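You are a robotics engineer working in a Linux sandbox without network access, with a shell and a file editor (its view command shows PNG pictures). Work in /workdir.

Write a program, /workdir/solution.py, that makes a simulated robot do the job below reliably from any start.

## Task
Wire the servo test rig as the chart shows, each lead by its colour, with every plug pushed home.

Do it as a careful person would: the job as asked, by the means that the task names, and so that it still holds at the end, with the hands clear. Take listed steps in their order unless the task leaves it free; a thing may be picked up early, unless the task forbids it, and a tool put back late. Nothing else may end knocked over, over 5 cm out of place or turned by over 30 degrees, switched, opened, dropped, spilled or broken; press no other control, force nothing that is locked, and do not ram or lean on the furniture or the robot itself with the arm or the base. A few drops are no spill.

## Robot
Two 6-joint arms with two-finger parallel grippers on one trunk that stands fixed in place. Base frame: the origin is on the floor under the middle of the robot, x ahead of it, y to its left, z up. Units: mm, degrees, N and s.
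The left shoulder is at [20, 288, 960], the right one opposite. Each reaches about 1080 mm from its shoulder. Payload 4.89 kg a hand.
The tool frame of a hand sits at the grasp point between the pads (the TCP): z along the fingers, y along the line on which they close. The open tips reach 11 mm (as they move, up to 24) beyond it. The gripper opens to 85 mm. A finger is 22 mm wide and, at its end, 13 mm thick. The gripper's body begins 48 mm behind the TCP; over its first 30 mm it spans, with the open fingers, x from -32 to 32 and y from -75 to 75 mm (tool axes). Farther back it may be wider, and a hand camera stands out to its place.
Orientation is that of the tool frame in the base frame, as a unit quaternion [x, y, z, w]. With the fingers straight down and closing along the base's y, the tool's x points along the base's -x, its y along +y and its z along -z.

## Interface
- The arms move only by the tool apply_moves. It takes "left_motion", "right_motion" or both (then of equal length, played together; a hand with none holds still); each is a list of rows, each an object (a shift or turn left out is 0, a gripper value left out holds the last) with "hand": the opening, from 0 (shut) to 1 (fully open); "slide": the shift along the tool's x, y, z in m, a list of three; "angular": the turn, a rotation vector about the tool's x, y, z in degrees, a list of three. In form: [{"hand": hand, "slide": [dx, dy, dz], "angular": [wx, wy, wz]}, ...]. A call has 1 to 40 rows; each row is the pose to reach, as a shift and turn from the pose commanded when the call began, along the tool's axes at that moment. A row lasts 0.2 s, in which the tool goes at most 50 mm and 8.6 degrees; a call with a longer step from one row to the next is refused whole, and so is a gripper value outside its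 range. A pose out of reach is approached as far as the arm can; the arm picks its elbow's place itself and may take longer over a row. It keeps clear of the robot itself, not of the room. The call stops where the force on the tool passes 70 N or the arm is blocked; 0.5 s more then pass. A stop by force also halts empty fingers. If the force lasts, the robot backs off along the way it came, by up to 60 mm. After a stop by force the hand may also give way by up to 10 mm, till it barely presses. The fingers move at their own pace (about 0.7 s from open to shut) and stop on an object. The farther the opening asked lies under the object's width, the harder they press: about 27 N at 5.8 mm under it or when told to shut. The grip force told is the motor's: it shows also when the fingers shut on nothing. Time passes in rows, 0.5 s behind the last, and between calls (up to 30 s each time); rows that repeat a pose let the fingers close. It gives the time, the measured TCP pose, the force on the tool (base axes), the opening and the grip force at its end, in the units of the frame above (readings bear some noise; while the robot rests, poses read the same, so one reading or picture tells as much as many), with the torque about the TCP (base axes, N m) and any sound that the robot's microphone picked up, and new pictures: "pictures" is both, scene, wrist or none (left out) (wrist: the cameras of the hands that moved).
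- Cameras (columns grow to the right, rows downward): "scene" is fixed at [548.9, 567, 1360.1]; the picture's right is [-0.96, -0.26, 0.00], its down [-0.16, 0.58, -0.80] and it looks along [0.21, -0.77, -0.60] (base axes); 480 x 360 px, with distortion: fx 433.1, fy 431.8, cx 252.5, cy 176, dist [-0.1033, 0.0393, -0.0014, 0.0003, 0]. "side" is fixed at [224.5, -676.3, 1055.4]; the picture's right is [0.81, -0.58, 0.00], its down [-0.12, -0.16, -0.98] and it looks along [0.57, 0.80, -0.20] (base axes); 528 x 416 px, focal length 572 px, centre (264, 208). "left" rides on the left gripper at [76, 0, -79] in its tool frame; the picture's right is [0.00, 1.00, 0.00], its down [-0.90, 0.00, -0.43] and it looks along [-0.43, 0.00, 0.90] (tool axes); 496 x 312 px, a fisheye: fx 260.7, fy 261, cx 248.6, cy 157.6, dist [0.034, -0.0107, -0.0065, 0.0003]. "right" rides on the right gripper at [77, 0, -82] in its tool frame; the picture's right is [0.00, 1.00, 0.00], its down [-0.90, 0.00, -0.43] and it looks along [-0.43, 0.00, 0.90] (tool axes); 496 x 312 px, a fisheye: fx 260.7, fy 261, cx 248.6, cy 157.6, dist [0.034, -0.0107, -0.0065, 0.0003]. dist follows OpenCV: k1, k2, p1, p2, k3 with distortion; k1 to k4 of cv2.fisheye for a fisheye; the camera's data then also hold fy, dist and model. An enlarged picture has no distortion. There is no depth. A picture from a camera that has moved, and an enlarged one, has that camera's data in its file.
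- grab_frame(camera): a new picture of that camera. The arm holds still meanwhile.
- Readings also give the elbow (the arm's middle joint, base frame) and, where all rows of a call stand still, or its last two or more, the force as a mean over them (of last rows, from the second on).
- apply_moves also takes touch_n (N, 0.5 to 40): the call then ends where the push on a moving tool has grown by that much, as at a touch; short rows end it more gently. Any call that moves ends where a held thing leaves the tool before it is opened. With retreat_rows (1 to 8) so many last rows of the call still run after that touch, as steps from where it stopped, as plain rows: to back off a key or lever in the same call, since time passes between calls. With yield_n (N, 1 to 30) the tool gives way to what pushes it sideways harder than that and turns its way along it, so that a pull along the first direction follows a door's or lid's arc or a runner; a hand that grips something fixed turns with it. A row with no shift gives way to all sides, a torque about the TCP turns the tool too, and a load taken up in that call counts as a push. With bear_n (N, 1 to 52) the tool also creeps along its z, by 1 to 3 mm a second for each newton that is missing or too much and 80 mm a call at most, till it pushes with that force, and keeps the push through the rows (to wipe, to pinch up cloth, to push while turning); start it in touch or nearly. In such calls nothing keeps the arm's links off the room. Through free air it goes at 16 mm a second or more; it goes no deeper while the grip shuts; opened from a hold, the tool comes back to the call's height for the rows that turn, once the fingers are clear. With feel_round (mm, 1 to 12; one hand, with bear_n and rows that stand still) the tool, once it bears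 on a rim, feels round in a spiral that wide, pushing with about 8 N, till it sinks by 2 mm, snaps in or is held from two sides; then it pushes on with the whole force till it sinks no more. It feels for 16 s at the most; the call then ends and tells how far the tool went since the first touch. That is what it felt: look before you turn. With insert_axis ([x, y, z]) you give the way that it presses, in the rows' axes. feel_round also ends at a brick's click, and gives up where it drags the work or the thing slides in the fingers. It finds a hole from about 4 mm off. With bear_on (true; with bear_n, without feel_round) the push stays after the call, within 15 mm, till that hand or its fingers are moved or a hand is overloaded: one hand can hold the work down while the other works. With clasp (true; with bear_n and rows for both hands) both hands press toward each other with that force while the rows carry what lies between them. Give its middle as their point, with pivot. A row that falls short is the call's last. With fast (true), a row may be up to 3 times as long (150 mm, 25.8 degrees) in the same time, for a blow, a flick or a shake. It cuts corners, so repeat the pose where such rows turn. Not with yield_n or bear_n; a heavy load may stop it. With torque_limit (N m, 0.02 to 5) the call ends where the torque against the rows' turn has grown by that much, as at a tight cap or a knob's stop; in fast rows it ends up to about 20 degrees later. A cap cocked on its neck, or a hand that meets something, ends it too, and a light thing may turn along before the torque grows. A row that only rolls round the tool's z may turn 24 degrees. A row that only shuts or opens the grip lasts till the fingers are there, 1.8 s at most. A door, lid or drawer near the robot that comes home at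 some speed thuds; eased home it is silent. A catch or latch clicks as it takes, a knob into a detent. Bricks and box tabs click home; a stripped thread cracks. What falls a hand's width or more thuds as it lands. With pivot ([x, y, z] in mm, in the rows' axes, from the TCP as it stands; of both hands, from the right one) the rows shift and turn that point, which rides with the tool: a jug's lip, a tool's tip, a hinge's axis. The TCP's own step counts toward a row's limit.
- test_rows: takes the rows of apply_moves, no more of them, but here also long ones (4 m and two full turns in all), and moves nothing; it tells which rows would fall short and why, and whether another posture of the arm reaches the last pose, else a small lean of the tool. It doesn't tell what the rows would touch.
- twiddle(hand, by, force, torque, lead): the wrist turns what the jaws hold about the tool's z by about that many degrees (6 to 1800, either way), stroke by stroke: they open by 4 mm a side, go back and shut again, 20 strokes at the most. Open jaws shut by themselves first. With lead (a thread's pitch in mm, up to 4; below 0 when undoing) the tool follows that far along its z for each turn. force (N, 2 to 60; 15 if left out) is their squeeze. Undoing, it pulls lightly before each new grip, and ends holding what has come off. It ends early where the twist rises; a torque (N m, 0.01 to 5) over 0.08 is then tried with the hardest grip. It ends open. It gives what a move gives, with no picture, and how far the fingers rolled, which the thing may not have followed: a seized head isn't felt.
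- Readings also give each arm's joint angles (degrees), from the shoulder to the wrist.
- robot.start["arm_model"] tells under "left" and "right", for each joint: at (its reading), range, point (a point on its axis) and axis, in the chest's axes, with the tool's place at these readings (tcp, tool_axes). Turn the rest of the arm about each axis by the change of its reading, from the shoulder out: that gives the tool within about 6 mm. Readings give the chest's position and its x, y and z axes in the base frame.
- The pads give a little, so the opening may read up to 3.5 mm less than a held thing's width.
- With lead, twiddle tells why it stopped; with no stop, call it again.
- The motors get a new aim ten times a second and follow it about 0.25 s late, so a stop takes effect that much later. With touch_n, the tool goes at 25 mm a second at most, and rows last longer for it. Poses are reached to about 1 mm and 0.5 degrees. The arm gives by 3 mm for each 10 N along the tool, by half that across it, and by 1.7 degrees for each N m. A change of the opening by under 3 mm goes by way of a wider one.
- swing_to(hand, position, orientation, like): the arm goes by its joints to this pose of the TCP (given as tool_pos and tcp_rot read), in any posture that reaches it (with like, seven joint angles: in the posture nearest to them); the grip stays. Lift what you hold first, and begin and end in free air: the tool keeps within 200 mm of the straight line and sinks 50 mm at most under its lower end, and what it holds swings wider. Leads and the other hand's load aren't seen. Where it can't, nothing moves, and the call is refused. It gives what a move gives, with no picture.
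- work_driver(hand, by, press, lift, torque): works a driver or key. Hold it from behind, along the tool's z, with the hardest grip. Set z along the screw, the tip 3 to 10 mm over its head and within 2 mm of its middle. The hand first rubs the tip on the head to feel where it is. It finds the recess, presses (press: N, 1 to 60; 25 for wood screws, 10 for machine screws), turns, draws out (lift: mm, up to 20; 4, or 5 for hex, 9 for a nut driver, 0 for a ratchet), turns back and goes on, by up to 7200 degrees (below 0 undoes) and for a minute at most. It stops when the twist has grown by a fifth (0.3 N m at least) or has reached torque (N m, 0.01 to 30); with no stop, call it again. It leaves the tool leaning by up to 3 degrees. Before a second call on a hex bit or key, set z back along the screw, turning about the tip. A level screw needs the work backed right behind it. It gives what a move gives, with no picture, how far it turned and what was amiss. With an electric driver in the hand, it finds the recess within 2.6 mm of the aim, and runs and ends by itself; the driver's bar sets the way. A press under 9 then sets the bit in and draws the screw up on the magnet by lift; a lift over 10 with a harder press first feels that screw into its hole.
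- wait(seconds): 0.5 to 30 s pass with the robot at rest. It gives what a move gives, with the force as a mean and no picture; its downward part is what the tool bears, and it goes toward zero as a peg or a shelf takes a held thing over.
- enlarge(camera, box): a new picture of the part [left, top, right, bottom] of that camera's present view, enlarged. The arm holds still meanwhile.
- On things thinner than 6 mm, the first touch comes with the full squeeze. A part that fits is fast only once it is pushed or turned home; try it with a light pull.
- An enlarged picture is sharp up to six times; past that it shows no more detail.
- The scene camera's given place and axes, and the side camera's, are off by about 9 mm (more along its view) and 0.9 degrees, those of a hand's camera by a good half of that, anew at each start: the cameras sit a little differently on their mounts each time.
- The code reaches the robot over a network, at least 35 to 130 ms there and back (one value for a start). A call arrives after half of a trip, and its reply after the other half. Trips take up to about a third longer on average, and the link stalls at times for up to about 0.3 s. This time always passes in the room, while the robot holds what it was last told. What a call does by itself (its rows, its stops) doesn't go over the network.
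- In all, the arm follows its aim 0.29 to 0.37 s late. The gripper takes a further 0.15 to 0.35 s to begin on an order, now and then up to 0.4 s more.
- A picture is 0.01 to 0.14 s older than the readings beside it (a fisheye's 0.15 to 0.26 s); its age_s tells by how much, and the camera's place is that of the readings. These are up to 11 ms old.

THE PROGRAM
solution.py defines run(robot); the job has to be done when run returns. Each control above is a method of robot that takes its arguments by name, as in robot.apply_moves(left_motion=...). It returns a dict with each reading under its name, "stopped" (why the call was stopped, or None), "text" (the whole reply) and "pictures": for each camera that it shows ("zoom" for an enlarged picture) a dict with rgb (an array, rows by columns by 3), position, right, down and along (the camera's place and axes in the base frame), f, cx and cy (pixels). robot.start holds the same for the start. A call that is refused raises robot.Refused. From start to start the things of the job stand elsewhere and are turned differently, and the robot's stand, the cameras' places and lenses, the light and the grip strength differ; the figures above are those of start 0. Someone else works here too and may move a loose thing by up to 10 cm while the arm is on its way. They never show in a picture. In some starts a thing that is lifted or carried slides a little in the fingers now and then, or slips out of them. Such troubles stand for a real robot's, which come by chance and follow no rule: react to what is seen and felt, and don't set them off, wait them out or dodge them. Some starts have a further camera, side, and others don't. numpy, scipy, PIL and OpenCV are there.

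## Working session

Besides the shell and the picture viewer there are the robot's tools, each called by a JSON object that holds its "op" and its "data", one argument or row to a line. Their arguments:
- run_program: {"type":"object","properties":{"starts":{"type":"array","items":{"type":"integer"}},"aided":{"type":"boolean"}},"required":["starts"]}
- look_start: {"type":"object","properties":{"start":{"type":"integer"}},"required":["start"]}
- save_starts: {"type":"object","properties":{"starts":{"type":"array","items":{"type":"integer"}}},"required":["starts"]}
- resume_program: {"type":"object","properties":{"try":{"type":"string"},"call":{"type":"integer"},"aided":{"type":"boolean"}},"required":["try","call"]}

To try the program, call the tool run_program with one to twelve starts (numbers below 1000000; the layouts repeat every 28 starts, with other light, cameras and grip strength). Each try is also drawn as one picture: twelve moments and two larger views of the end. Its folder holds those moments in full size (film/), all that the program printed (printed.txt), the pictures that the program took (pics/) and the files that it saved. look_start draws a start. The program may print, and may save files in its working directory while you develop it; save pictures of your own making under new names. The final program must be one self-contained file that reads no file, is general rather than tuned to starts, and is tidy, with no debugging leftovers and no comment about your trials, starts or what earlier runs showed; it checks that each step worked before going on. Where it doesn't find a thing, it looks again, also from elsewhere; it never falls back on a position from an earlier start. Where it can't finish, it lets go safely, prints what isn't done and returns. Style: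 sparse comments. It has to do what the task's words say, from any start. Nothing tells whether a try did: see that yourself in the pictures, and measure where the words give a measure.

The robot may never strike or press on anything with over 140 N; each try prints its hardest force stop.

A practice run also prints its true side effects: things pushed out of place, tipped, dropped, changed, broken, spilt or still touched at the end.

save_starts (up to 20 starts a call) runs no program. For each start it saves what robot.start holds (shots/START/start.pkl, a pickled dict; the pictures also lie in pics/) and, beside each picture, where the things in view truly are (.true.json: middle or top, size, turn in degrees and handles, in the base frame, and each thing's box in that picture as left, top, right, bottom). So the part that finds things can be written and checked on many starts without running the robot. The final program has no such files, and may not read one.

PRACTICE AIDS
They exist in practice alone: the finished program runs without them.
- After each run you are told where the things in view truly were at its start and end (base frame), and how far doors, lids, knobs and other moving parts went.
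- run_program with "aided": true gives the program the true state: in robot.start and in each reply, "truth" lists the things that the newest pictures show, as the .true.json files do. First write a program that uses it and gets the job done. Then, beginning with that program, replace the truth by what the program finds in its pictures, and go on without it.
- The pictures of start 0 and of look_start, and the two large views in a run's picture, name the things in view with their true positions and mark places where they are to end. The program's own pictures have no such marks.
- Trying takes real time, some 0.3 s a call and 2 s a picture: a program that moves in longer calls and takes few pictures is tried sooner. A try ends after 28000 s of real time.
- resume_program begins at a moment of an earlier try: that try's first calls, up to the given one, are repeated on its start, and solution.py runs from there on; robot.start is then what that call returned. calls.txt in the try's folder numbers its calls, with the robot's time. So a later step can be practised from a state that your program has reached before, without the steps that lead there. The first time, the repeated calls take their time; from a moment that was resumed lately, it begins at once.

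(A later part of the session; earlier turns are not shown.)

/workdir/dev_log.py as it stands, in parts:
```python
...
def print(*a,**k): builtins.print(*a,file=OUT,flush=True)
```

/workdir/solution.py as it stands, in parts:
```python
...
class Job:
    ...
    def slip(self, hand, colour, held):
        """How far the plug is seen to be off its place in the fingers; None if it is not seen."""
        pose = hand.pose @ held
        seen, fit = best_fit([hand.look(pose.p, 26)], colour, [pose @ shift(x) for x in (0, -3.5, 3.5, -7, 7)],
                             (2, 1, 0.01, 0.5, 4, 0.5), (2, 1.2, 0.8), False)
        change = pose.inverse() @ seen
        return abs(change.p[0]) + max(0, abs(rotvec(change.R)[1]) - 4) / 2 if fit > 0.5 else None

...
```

View /workdir/v/final_check2.png

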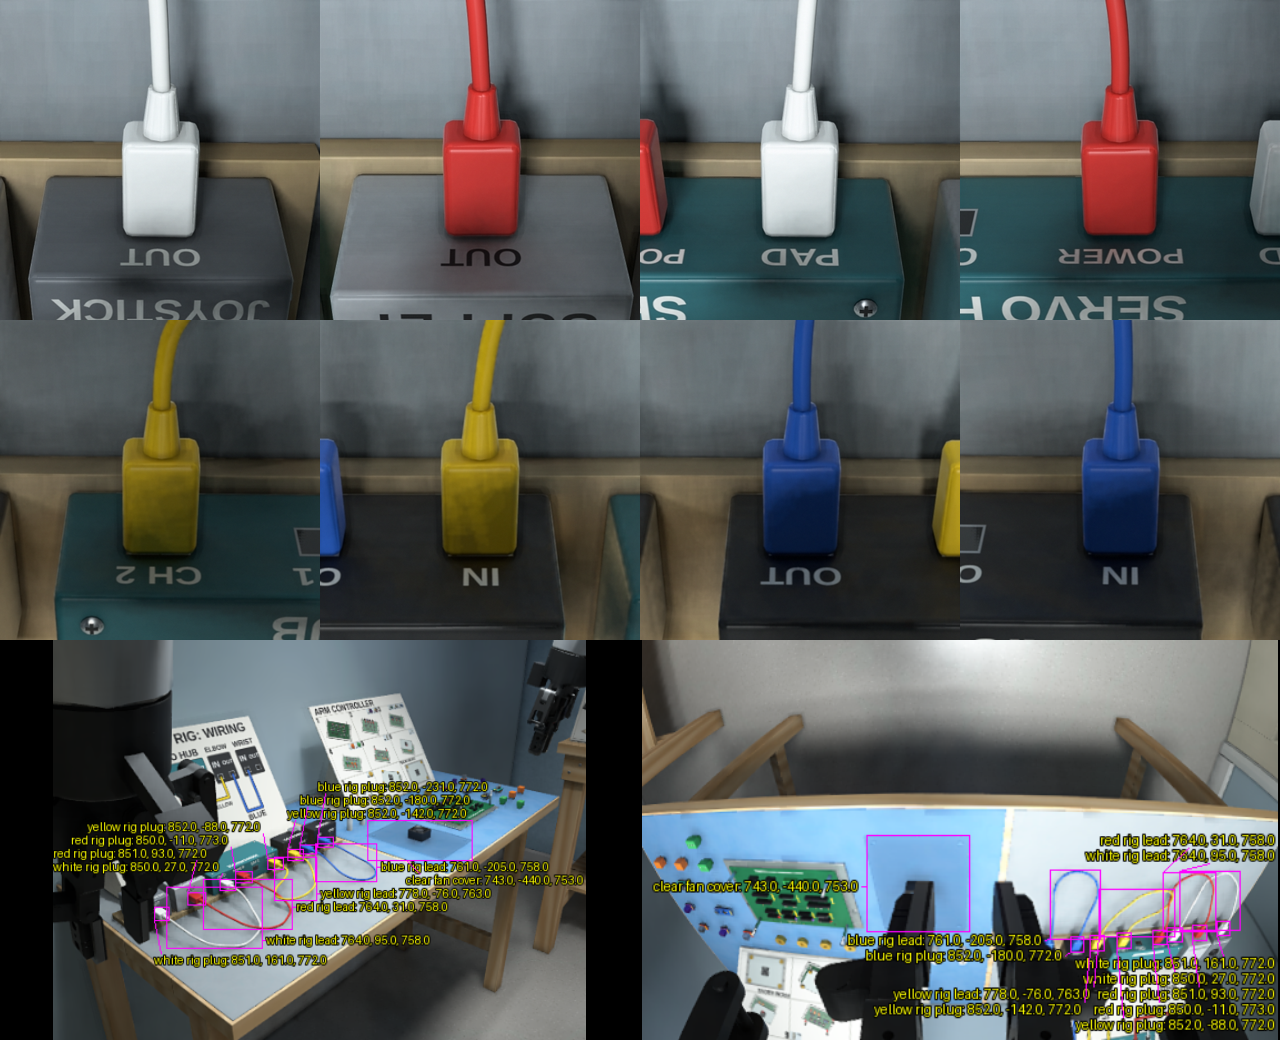

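{"op": "run_program", "data": {
  "starts": [1032,1033,1034,1035,48213,137906,250771,391442,507319,662850,784127,918364]
}}

```text
start 1032: the program ran to its end; ended at 519 s after 320 calls; force stops 0; side effects: none; picture: runs/025_start1032/film.png
truly, at the start (base frame, mm): white rig lead middle [679.0, 164.0, 745.0]; white rig plug middle [766.0, 206.0, 748.0], turned -85.0 degrees; white rig plug middle [773.0, 139.0, 748.0], turned -85.0 degrees; red rig lead middle [684.0, 73.0, 745.0]; red rig plug middle [778.0, 97.0, 748.0], turned -96.0 degrees; red rig plug middle [771.0, 29.0, 748.0], turned -96.0 degrees; yellow rig lead middle [712.0, -92.0, 745.0]; yellow rig plug middle [778.0, -17.0, 748.0], turned -62.0 degrees; yellow rig plug middle [810.0, -77.0, 748.0], turned -62.0 degrees; blue rig lead middle [619.0, -114.0, 744.0]; blue rig plug middle [714.0, -84.0, 748.0], turned -93.0 degrees; blue rig plug middle [711.0, -152.0, 748.0], turned -92.0 degrees; clear fan cover middle [743.0, -390.0, 753.0], turned 0.0 degrees; white cover spacer middle [898.0, -325.0, 758.0], turned 180.0 degrees; white cover spacer middle [898.0, -375.0, 758.0], turned 180.0 degrees
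truly, at the end (base frame, mm): white rig lead middle [764.0, 144.0, 759.0]; white rig plug middle [851.0, 211.0, 772.0], turned -90.0 degrees; white rig plug middle [851.0, 77.0, 772.0], turned -90.0 degrees; red rig lead middle [762.0, 91.0, 758.0]; red rig plug middle [851.0, 143.0, 772.0], turned -90.0 degrees; red rig plug middle [851.0, 40.0, 772.0], turned -90.0 degrees; yellow rig lead middle [761.0, -66.0, 758.0]; yellow rig plug middle [853.0, -38.0, 772.0], turned -90.0 degrees; yellow rig plug middle [853.0, -92.0, 772.0], turned -90.0 degrees; blue rig lead middle [761.0, -156.0, 758.0]; blue rig plug middle [852.0, -129.0, 772.0], turned -90.0 degrees; blue rig plug middle [852.0, -182.0, 772.0], turned -90.0 degrees; clear fan cover middle [743.0, -390.0, 753.0], turned 0.0 degrees

start 1033: the program ran to its end; ended at 495 s after 303 calls; force stops 0; side effects: none; picture: runs/025_start1033/film.png
truly, at the start (base frame, mm): white rig lead middle [716.0, 216.0, 745.0]; white rig plug middle [812.0, 228.0, 748.0], turned -104.0 degrees; white rig plug middle [796.0, 162.0, 748.0], turned -104.0 degrees; red rig lead middle [651.0, 62.0, 745.0]; red rig plug middle [748.0, 70.0, 748.0], turned -106.0 degrees; red rig plug middle [729.0, 4.0, 748.0], turned -106.0 degrees; yellow rig lead middle [719.0, -57.0, 745.0]; yellow rig plug middle [809.0, -16.0, 748.0], turned -86.0 degrees; yellow rig plug middle [814.0, -84.0, 748.0], turned -86.0 degrees; blue rig lead middle [689.0, -267.0, 745.0]; blue rig plug middle [756.0, -194.0, 748.0], turned -63.0 degrees; blue rig plug middle [787.0, -255.0, 748.0], turned -63.0 degrees; clear fan cover middle [743.0, -390.0, 753.0], turned 0.0 degrees; white cover spacer middle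 [898.0, -325.0, 758.0], turned 180.0 degrees; white cover spacer middle [898.0, -375.0, 758.0], turned 180.0 degrees
truly, at the end (base frame, mm): white rig lead middle [764.0, 145.0, 757.0]; white rig plug middle [851.0, 212.0, 772.0], turned -90.0 degrees; white rig plug middle [851.0, 78.0, 772.0], turned -90.0 degrees; red rig lead middle [762.0, 92.0, 758.0]; red rig plug middle [851.0, 143.0, 772.0], turned -90.0 degrees; red rig plug middle [851.0, 40.0, 772.0], turned -91.0 degrees; yellow rig lead middle [761.0, -65.0, 758.0]; yellow rig plug middle [852.0, -38.0, 772.0], turned -90.0 degrees; yellow rig plug middle [852.0, -91.0, 772.0], turned -90.0 degrees; blue rig lead middle [761.0, -155.0, 758.0]; blue rig plug middle [852.0, -129.0, 772.0], turned -90.0 degrees; blue rig plug middle [852.0, -182.0, 772.0], turned -90.0 degrees; clear fan cover middle [743.0, -390.0, 753.0], turned 0.0 degrees

start 1034: the program ran to its end; ended at 489 s after 291 calls; force stops 0; side effects: none; picture: runs/025_start1034/film.png
truly, at the start (base frame, mm): white rig lead middle [675.0, 155.0, 745.0]; white rig plug middle [768.0, 183.0, 748.0], turned -94.0 degrees; white rig plug middle [764.0, 115.0, 748.0], turned -94.0 degrees; red rig lead middle [742.0, 41.0, 745.0]; red rig plug middle [835.0, 70.0, 748.0], turned -93.0 degrees; red rig plug middle [831.0, 3.0, 748.0], turned -93.0 degrees; yellow rig lead middle [698.0, -107.0, 745.0]; yellow rig plug middle [789.0, -70.0, 748.0], turned -88.0 degrees; yellow rig plug middle [791.0, -138.0, 748.0], turned -88.0 degrees; blue rig lead middle [683.0, -252.0, 745.0]; blue rig plug middle [782.0, -248.0, 748.0], turned -108.0 degrees; blue rig plug middle [762.0, -313.0, 748.0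], turned -108.0 degrees; clear fan cover middle [743.0, -440.0, 753.0], turned 0.0 degrees; white cover spacer middle [898.0, -375.0, 758.0], turned 180.0 degrees; white cover spacer middle [898.0, -425.0, 758.0], turned 180.0 degrees; white cover spacer middle [898.0, -475.0, 758.0], turned 180.0 degrees
truly, at the end (base frame, mm): white rig lead middle [764.0, 94.0, 758.0]; white rig plug middle [850.0, 161.0, 771.0], turned -90.0 degrees; white rig plug middle [851.0, 27.0, 772.0], turned -90.0 degrees; red rig lead middle [762.0, 41.0, 757.0]; red rig plug middle [851.0, 93.0, 772.0], turned -90.0 degrees; red rig plug middle [851.0, -10.0, 772.0], turned -90.0 degrees; yellow rig lead middle [761.0, -116.0, 758.0]; yellow rig plug middle [852.0, -88.0, 772.0], turned -90.0 degrees; yellow rig plug middle [852.0, -141.0, 772.0], turned -90.0 degrees; blue rig lead middle [761.0, -205.0, 758.0]; blue rig plug middle [852.0, -179.0, 772.0], turned -90.0 degrees; blue rig plug middle [852.0, -232.0, 772.0], turned -90.0 degrees; clear fan cover middle [743.0, -440.0, 753.0], turned 0.0 degrees

start 1035: the program ran to its end; ended at 548 s after 337 calls; force stops 0; side effects: none; picture: runs/025_start1035/film.png
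truly, at the start (base frame, mm): white rig lead middle [698.0, 215.0, 745.0]; white rig plug middle [791.0, 243.0, 748.0], turned -94.0 degrees; white rig plug middle [787.0, 176.0, 748.0], turned -94.0 degrees; red rig lead middle [724.0, -5.0, 745.0]; red rig plug middle [786.0, 34.0, 748.0], turned -53.0 degrees; red rig plug middle [827.0, -20.0, 748.0], turned -53.0 degrees; yellow rig lead middle [661.0, -56.0, 745.0]; yellow rig plug middle [758.0, -39.0, 748.0], turned -100.0 degrees; yellow rig plug middle [746.0, -105.0, 748.0], turned -100.0 degrees; blue rig lead middle [723.0, -152.0, 745.0]; blue rig plug middle [816.0, -119.0, 748.0], turned -90.0 degrees; blue rig plug middle [816.0, -187.0, 748.0], turned -90.0 degrees; clear fan cover middle [743.0, -390.0, 753.0], turned 0.0 degrees
truly, at the end (base frame, mm): white rig lead middle [765.0, 140.0, 758.0]; white rig plug middle [851.0, 211.0, 772.0], turned -90.0 degrees; white rig plug middle [851.0, 77.0, 772.0], turned -90.0 degrees; red rig lead middle [771.0, 120.0, 758.0]; red rig plug middle [851.0, 143.0, 772.0], turned -90.0 degrees; red rig plug middle [851.0, 40.0, 772.0], turned -90.0 degrees; yellow rig lead middle [761.0, -65.0, 758.0]; yellow rig plug middle [853.0, -38.0, 772.0], turned -90.0 degrees; yellow rig plug middle [852.0, -91.0, 772.0], turned -90.0 degrees; blue rig lead middle [761.0, -155.0, 758.0]; blue rig plug middle [852.0, -130.0, 772.0], turned -90.0 degrees; blue rig plug middle [852.0, -181.0, 772.0], turned -90.0 degrees; clear fan cover middle [743.0, -390.0, 753.0], turned 0.0 degrees

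start 48213: the program ran to its end; ended at 524 s after 307 calls; force stops 0; side effects: none; picture: runs/025_start48213/film.png
truly, at the start (base frame, mm): white rig lead middle [716.0, 216.0, 745.0]; white rig plug middle [812.0, 228.0, 748.0], turned -104.0 degrees; white rig plug middle [796.0, 162.0, 748.0], turned -104.0 degrees; red rig lead middle [651.0, 62.0, 745.0]; red rig plug middle [748.0, 70.0, 748.0], turned -106.0 degrees; red rig plug middle [729.0, 4.0, 748.0], turned -106.0 degrees; yellow rig lead middle [719.0, -57.0, 745.0]; yellow rig plug middle [809.0, -16.0, 748.0], turned -86.0 degrees; yellow rig plug middle [814.0, -84.0, 748.0], turned -86.0 degrees; blue rig lead middle [689.0, -267.0, 745.0]; blue rig plug middle [756.0, -194.0, 748.0], turned -63.0 degrees; blue rig plug middle [787.0, -255.0, 748.0], turned -63.0 degrees; clear fan cover middle [743.0, -390.0, 753.0], turned 0.0 degrees; white cover spacer middle [898.0, -325.0, 758.0], turned 180.0 degrees; white cover spacer middle [898.0, -375.0, 758.0], turned 180.0 degrees; white cover spacer middle [898.0, -425.0, 758.0], turned 180.0 degrees
truly, at the end (base frame, mm): white rig lead middle [764.0, 145.0, 757.0]; white rig plug middle [851.0, 211.0, 772.0], turned -90.0 degrees; white rig plug middle [851.0, 78.0, 772.0], turned -90.0 degrees; red rig lead middle [762.0, 92.0, 758.0]; red rig plug middle [851.0, 143.0, 772.0], turned -90.0 degrees; red rig plug middle [851.0, 40.0, 772.0], turned -90.0 degrees; yellow rig lead middle [761.0, -66.0, 758.0]; yellow rig plug middle [853.0, -39.0, 772.0], turned -90.0 degrees; yellow rig plug middle [852.0, -91.0, 772.0], turned -90.0 degrees; blue rig lead middle [761.0, -154.0, 758.0]; blue rig plug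 middle [852.0, -129.0, 772.0], turned -90.0 degrees; blue rig plug middle [852.0, -181.0, 772.0], turned -90.0 degrees; clear fan cover middle [743.0, -390.0, 753.0], turned 0.0 degrees

start 137906: the program ran to its end; ended at 481 s after 294 calls; force stops 0; side effects: none; picture: runs/025_start137906/film.png
truly, at the start (base frame, mm): white rig lead middle [626.0, 185.0, 745.0]; white rig plug middle [720.0, 210.0, 748.0], turned -96.0 degrees; white rig plug middle [713.0, 142.0, 748.0], turned -96.0 degrees; red rig lead middle [647.0, 59.0, 745.0]; red rig plug middle [741.0, 82.0, 748.0], turned -97.0 degrees; red rig plug middle [733.0, 14.0, 748.0], turned -97.0 degrees; yellow rig lead middle [726.0, -69.0, 745.0]; yellow rig plug middle [822.0, -44.0, 748.0], turned -96.0 degrees; yellow rig plug middle [815.0, -111.0, 748.0], turned -96.0 degrees; blue rig lead middle [674.0, -229.0, 745.0]; blue rig plug middle [745.0, -160.0, 748.0], turned -66.0 degrees; blue rig plug middle [773.0, -222.0, 748.0], turned -66.0 degrees; clear fan cover middle [743.0, -390.0, 753.0], turned 0.0 degrees
truly, at the end (base frame, mm): white rig lead middle [765.0, 134.0, 760.0]; white rig plug middle [851.0, 212.0, 772.0], turned -90.0 degrees; white rig plug middle [851.0, 77.0, 772.0], turned -90.0 degrees; red rig lead middle [765.0, 108.0, 758.0]; red rig plug middle [851.0, 143.0, 772.0], turned -90.0 degrees; red rig plug middle [851.0, 40.0, 772.0], turned -90.0 degrees; yellow rig lead middle [761.0, -64.0, 758.0]; yellow rig plug middle [853.0, -38.0, 772.0], turned -90.0 degrees; yellow rig plug middle [852.0, -91.0, 772.0], turned -90.0 degrees; blue rig lead middle [761.0, -154.0, 758.0]; blue rig plug middle [852.0, -129.0,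 772.0], turned -90.0 degrees; blue rig plug middle [852.0, -181.0, 772.0], turned -90.0 degrees; clear fan cover middle [743.0, -390.0, 753.0], turned 0.0 degrees

start 250771: the program ran to its end; ended at 538 s after 332 calls; force stops 0; side effects: none; picture: runs/025_start250771/film.png
truly, at the start (base frame, mm): white rig lead middle [717.0, 245.0, 744.0]; white rig plug middle [810.0, 216.0, 748.0], turned -128.0 degrees; white rig plug middle [768.0, 163.0, 748.0], turned -128.0 degrees; red rig lead middle [685.0, 125.0, 745.0]; red rig plug middle [779.0, 102.0, 748.0], turned -124.0 degrees; red rig plug middle [741.0, 46.0, 748.0], turned -124.0 degrees; yellow rig lead middle [676.0, -39.0, 745.0]; yellow rig plug middle [772.0, -16.0, 748.0], turned -97.0 degrees; yellow rig plug middle [764.0, -84.0, 748.0], turned -97.0 degrees; blue rig lead middle [644.0, -191.0, 745.0]; blue rig plug middle [724.0, -132.0, 748.0], turned -74.0 degrees; blue rig plug middle [743.0, -198.0, 748.0], turned -74.0 degrees; clear fan cover middle [743.0, -390.0, 753.0], turned 0.0 degrees; white cover spacer middle [898.0, -325.0, 758.0], turned 180.0 degrees; white cover spacer middle [898.0, -375.0, 758.0], turned 180.0 degrees; white cover spacer middle [898.0, -425.0, 758.0], turned 180.0 degrees
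truly, at the end (base frame, mm): white rig lead middle [764.0, 144.0, 759.0]; white rig plug middle [851.0, 211.0, 772.0], turned -90.0 degrees; white rig plug middle [851.0, 77.0, 772.0], turned -90.0 degrees; red rig lead middle [762.0, 92.0, 758.0]; red rig plug middle [851.0, 143.0, 772.0], turned -90.0 degrees; red rig plug middle [851.0, 40.0, 772.0], turned -90.0 degrees; yellow rig lead middle [761.0, -66.0, 758.0]; yellow rig plug middle [853.0, -38.0, 772.0], turned -90.0 degrees; yellow rig plug middle [852.0, -92.0, 772.0], turned -90.0 degrees; blue rig lead middle [761.0, -155.0, 758.0]; blue rig plug middle [852.0, -129.0, 772.0], turned -90.0 degrees; blue rig plug middle [852.0, -181.0, 772.0], turned -90.0 degrees; clear fan cover middle [743.0, -390.0, 753.0], turned 0.0 degrees

start 391442: the program ran to its end; ended at 472 s after 281 calls; force stops 0; side effects: none; picture: runs/025_start391442/film.png
truly, at the start (base frame, mm): white rig lead middle [667.0, 224.0, 745.0]; white rig plug middle [764.0, 219.0, 748.0], turned -113.0 degrees; white rig plug middle [737.0, 156.0, 748.0], turned -114.0 degrees; red rig lead middle [675.0, 60.0, 745.0]; red rig plug middle [769.0, 84.0, 748.0], turned -96.0 degrees; red rig plug middle [762.0, 17.0, 748.0], turned -96.0 degrees; yellow rig lead middle [683.0, -83.0, 745.0]; yellow rig plug middle [768.0, -33.0, 748.0], turned -80.0 degrees; yellow rig plug middle [780.0, -100.0, 748.0], turned -80.0 degrees; blue rig lead middle [638.0, -178.0, 745.0]; blue rig plug middle [729.0, -139.0, 748.0], turned -87.0 degrees; blue rig plug middle [733.0, -207.0, 748.0], turned -87.0 degrees
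truly, at the end (base frame, mm): white rig lead middle [764.0, 144.0, 759.0]; white rig plug middle [851.0, 211.0, 772.0], turned -90.0 degrees; white rig plug middle [851.0, 77.0, 772.0], turned -90.0 degrees; red rig lead middle [762.0, 91.0, 757.0]; red rig plug middle [851.0, 143.0, 772.0], turned -90.0 degrees; red rig plug middle [851.0, 40.0, 772.0], turned -90.0 degrees; yellow rig lead middle [761.0, -64.0, 758.0]; yellow rig plug middle [853.0, -38.0, 772.0], turned -90.0 degrees; yellow rig plug middle [852.0, -91.0, 772.0], turned -90.0 degrees; blue rig lead middle [761.0, -155.0, 758.0]; blue rig plug middle [852.0, -129.0, 772.0], turned -90.0 degrees; blue rig plug middle [852.0, -182.0, 772.0], turned -90.0 degrees; clear fan cover middle [743.0, -390.0, 753.0], turned 0.0 degrees

start 507319: the program ran to its end; ended at 499 s after 293 calls; force stops 0; side effects: none; picture: runs/025_start507319/film.png
truly, at the start (base frame, mm): white rig lead middle [600.0, 181.0, 743.0]; white rig plug middle [678.0, 238.0, 748.0], turned -75.0 degrees; white rig plug middle [696.0, 173.0, 748.0], turned -75.0 degrees; red rig lead middle [715.0, 213.0, 745.0]; red rig plug middle [805.0, 265.0, 748.0], turned -106.0 degrees; red rig plug middle [786.0, 200.0, 748.0], turned -106.0 degrees; yellow rig lead middle [709.0, 3.0, 745.0]; yellow rig plug middle [794.0, 55.0, 748.0], turned -81.0 degrees; yellow rig plug middle [806.0, -12.0, 748.0], turned -77.0 degrees; blue rig lead middle [665.0, -98.0, 745.0]; blue rig plug middle [756.0, -82.0, 748.0], turned -101.0 degrees; blue rig plug middle [759.0, -128.0, 748.0], turned -91.0 degrees; clear fan cover middle [743.0, -290.0, 753.0], turned 0.0 degrees; white cover spacer middle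 [898.0, -225.0, 758.0], turned 180.0 degrees; white cover spacer middle [898.0, -275.0, 758.0], turned 180.0 degrees; white cover spacer middle [898.0, -325.0, 758.0], turned 180.0 degrees
truly, at the end (base frame, mm): white rig lead middle [764.0, 246.0, 758.0]; white rig plug middle [851.0, 312.0, 772.0], turned -90.0 degrees; white rig plug middle [851.0, 177.0, 772.0], turned -90.0 degrees; red rig lead middle [774.0, 159.0, 757.0]; red rig plug middle [851.0, 243.0, 772.0], turned -90.0 degrees; red rig plug middle [851.0, 140.0, 772.0], turned -90.0 degrees; yellow rig lead middle [761.0, 35.0, 758.0]; yellow rig plug middle [853.0, 62.0, 772.0], turned -90.0 degrees; yellow rig plug middle [853.0, 9.0, 772.0], turned -90.0 degrees; blue rig lead middle [761.0, -54.0, 758.0]; blue rig plug middle [853.0, -29.0, 772.0], turned -90.0 degrees; blue rig plug middle [853.0, -81.0, 772.0], turned -90.0 degrees; clear fan cover middle [743.0, -290.0, 753.0], turned 0.0 degrees

start 662850: the program ran to its end; ended at 548 s after 308 calls; force stops 0; side effects: none; picture: runs/025_start662850/film.png
truly, at the start (base frame, mm): white rig lead middle [626.0, 185.0, 745.0]; white rig plug middle [720.0, 210.0, 748.0], turned -96.0 degrees; white rig plug middle [713.0, 142.0, 748.0], turned -96.0 degrees; red rig lead middle [647.0, 59.0, 745.0]; red rig plug middle [741.0, 82.0, 748.0], turned -97.0 degrees; red rig plug middle [733.0, 14.0, 748.0], turned -97.0 degrees; yellow rig lead middle [726.0, -69.0, 745.0]; yellow rig plug middle [822.0, -44.0, 748.0], turned -96.0 degrees; yellow rig plug middle [815.0, -111.0, 748.0], turned -96.0 degrees; blue rig lead middle [674.0, -229.0, 745.0]; blue rig plug middle [745.0, -160.0, 748.0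], turned -66.0 degrees; blue rig plug middle [773.0, -222.0, 748.0], turned -66.0 degrees
truly, at the end (base frame, mm): white rig lead middle [764.0, 145.0, 757.0]; white rig plug middle [851.0, 212.0, 772.0], turned -90.0 degrees; white rig plug middle [851.0, 77.0, 772.0], turned -90.0 degrees; red rig lead middle [762.0, 92.0, 758.0]; red rig plug middle [851.0, 143.0, 772.0], turned -90.0 degrees; red rig plug middle [851.0, 40.0, 772.0], turned -90.0 degrees; yellow rig lead middle [761.0, -64.0, 758.0]; yellow rig plug middle [853.0, -38.0, 772.0], turned -90.0 degrees; yellow rig plug middle [852.0, -91.0, 772.0], turned -90.0 degrees; blue rig lead middle [761.0, -154.0, 758.0]; blue rig plug middle [852.0, -129.0, 772.0], turned -90.0 degrees; blue rig plug middle [852.0, -181.0, 772.0], turned -90.0 degrees; clear fan cover middle [743.0, -390.0, 753.0], turned 0.0 degrees
Setback: the left hand did not arrive (stopped in row 10 (left hand): the held thing left the tool; the commanded pose is now the measured one).

start 784127: the program ran to its end; ended at 501 s after 293 calls; force stops 0; side effects: none; picture: runs/025_start784127/film.png
truly, at the start (base frame, mm): white rig lead middle [600.0, 181.0, 743.0]; white rig plug middle [678.0, 238.0, 748.0], turned -75.0 degrees; white rig plug middle [696.0, 173.0, 748.0], turned -75.0 degrees; red rig lead middle [715.0, 214.0, 745.0]; red rig plug middle [805.0, 266.0, 748.0], turned -106.0 degrees; red rig plug middle [786.0, 200.0, 748.0], turned -106.0 degrees; yellow rig lead middle [709.0, 4.0, 745.0]; yellow rig plug middle [794.0, 55.0, 748.0], turned -81.0 degrees; yellow rig plug middle [806.0, -12.0, 748.0], turned -77.0 degrees; blue rig lead middle [665.0, -98.0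, 745.0]; blue rig plug middle [756.0, -81.0, 748.0], turned -101.0 degrees; blue rig plug middle [759.0, -127.0, 748.0], turned -91.0 degrees; clear fan cover middle [743.0, -290.0, 753.0], turned 0.0 degrees
truly, at the end (base frame, mm): white rig lead middle [764.0, 246.0, 758.0]; white rig plug middle [851.0, 312.0, 772.0], turned -90.0 degrees; white rig plug middle [850.0, 178.0, 772.0], turned -90.0 degrees; red rig lead middle [773.0, 161.0, 757.0]; red rig plug middle [851.0, 243.0, 772.0], turned -90.0 degrees; red rig plug middle [851.0, 140.0, 772.0], turned -90.0 degrees; yellow rig lead middle [761.0, 36.0, 758.0]; yellow rig plug middle [853.0, 62.0, 772.0], turned -90.0 degrees; yellow rig plug middle [853.0, 9.0, 772.0], turned -90.0 degrees; blue rig lead middle [761.0, -54.0, 758.0]; blue rig plug middle [853.0, -29.0, 772.0], turned -90.0 degrees; blue rig plug middle [853.0, -81.0, 772.0], turned -90.0 degrees; clear fan cover middle [743.0, -290.0, 753.0], turned 0.0 degrees

start 918364: the program ran to its end; ended at 493 s after 288 calls; force stops 0; side effects: none; picture: runs/025_start918364/film.png
truly, at the start (base frame, mm): white rig lead middle [732.0, 236.0, 745.0]; white rig plug middle [829.0, 232.0, 748.0], turned -113.0 degrees; white rig plug middle [802.0, 170.0, 748.0], turned -113.0 degrees; red rig lead middle [748.0, 10.0, 745.0]; red rig plug middle [808.0, 21.0, 748.0], turned -65.0 degrees; red rig plug middle [837.0, -41.0, 748.0], turned -65.0 degrees; yellow rig lead middle [639.0, -65.0, 745.0]; yellow rig plug middle [723.0, -12.0, 748.0], turned -78.0 degrees; yellow rig plug middle [737.0, -78.0, 748.0], turned -78.0 degrees; blue rig lead middle [712.0, -252.0, 745.0]; blue rig plug middle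 [786.0, -185.0, 748.0], turned -68.0 degrees; blue rig plug middle [811.0, -248.0, 748.0], turned -68.0 degrees; clear fan cover middle [743.0, -390.0, 753.0], turned 0.0 degrees
truly, at the end (base frame, mm): white rig lead middle [765.0, 141.0, 758.0]; white rig plug middle [851.0, 211.0, 772.0], turned -90.0 degrees; white rig plug middle [851.0, 77.0, 772.0], turned -90.0 degrees; red rig lead middle [774.0, 123.0, 759.0]; red rig plug middle [851.0, 143.0, 772.0], turned -90.0 degrees; red rig plug middle [851.0, 40.0, 772.0], turned -90.0 degrees; yellow rig lead middle [761.0, -66.0, 758.0]; yellow rig plug middle [853.0, -38.0, 772.0], turned -90.0 degrees; yellow rig plug middle [852.0, -91.0, 772.0], turned -90.0 degrees; blue rig lead middle [761.0, -155.0, 758.0]; blue rig plug middle [852.0, -129.0, 772.0], turned -90.0 degrees; blue rig plug middle [852.0, -182.0, 772.0], turned -90.0 degrees; clear fan cover middle [743.0, -390.0, 753.0], turned 0.0 degrees
```

```bash
cd /workdir && for r in runs/025_*; do echo "== $r: $(cat $r/printed.txt | tr '\n' '|' | cut -c1-600)"; done
```

```text
== runs/025_start1032: 
== runs/025_start1033: 
== runs/025_start1034: 
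== runs/025_start1035: 
== runs/025_start137906: 
== runs/025_start250771: 
== runs/025_start391442: 
== runs/025_start48213: 
== runs/025_start507319: 
== runs/025_start662850: Setback: the left hand did not arrive (stopped in row 10 (left hand): the held thing left the tool; the commanded pose is now the measured one).|
== runs/025_start784127: 
== runs/025_start918364: 
```

View /workdir/runs/025_start662850/film.png

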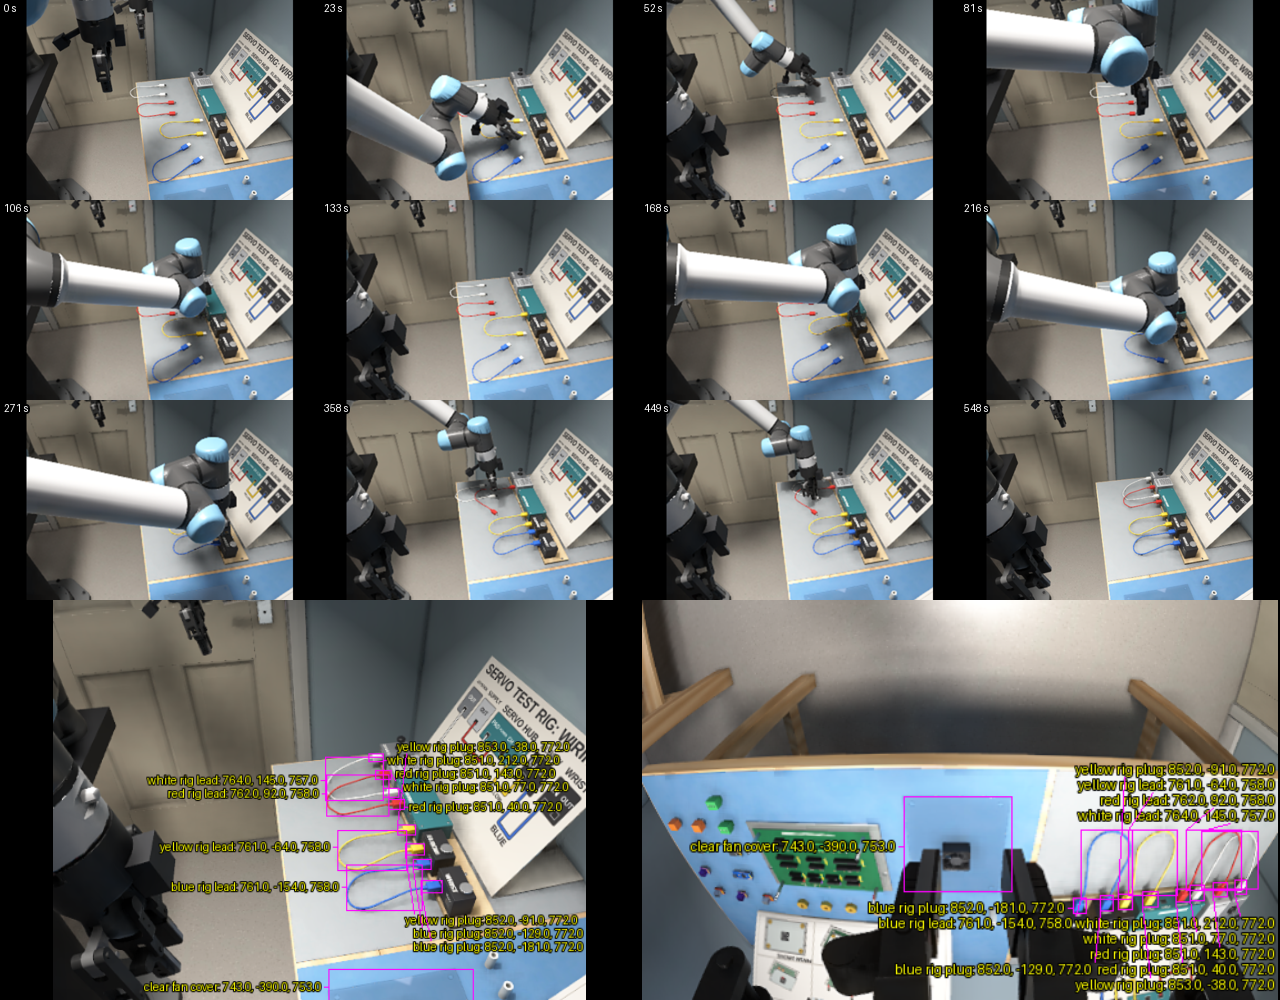

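```bash
cd /workdir && python3 - <<'E'
import glob
from PIL import Image, ImageDraw
z=[f for f in sorted(glob.glob('runs/025_start662850/pics/*.png')) if 'zoom' in f]
print(len(z))
z=z[15:51]
sheet=Image.new('RGB',(1440,1200))
for i,f in enumerate(z):
    im=Image.open(f).convert('RGB'); im.thumbnail((240,200)); ImageDraw.Draw(im).text((2,2),f.split('/')[-1][:3],fill=(0,255,0)); sheet.paste(im,(240*(i%6),200*(i//6)))
sheet.save('v/slip.png')
E
cmp solution.py runs/025_start662850/solution.py && echo same; grep -n -i -E "truth|open\(|pickle|debug|trial|start [0-9]|dev" solution.py
```

```text
75
same
```

View /workdir/v/slip.png

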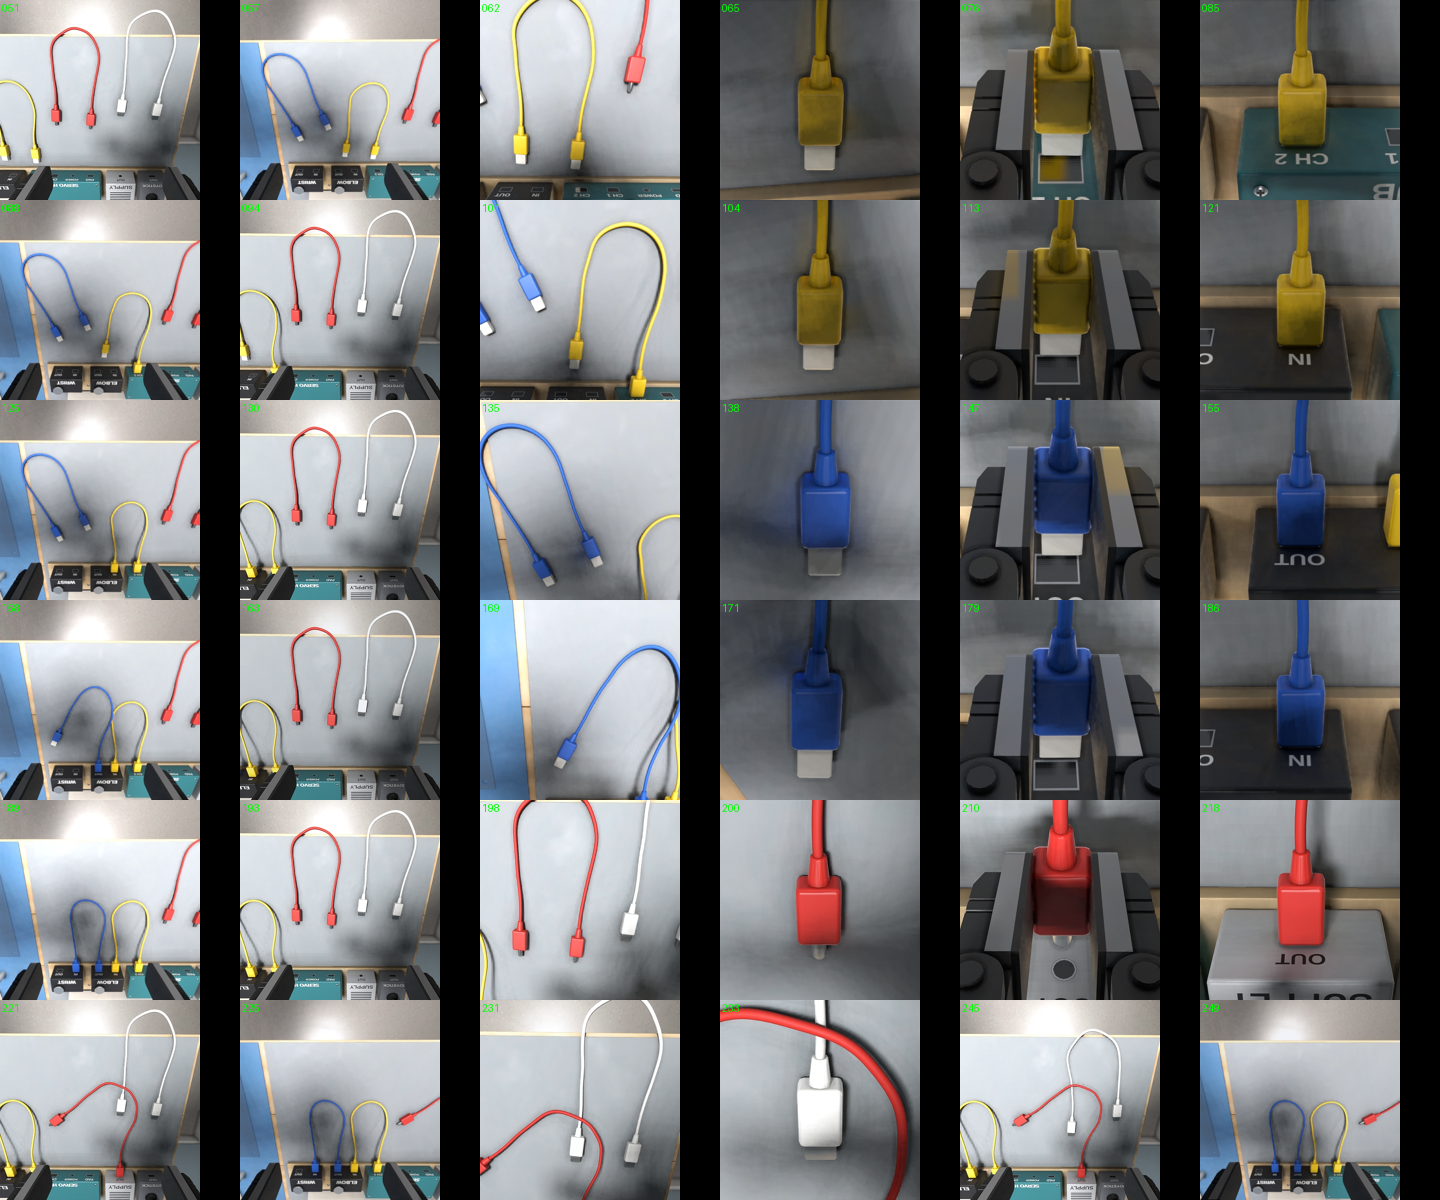

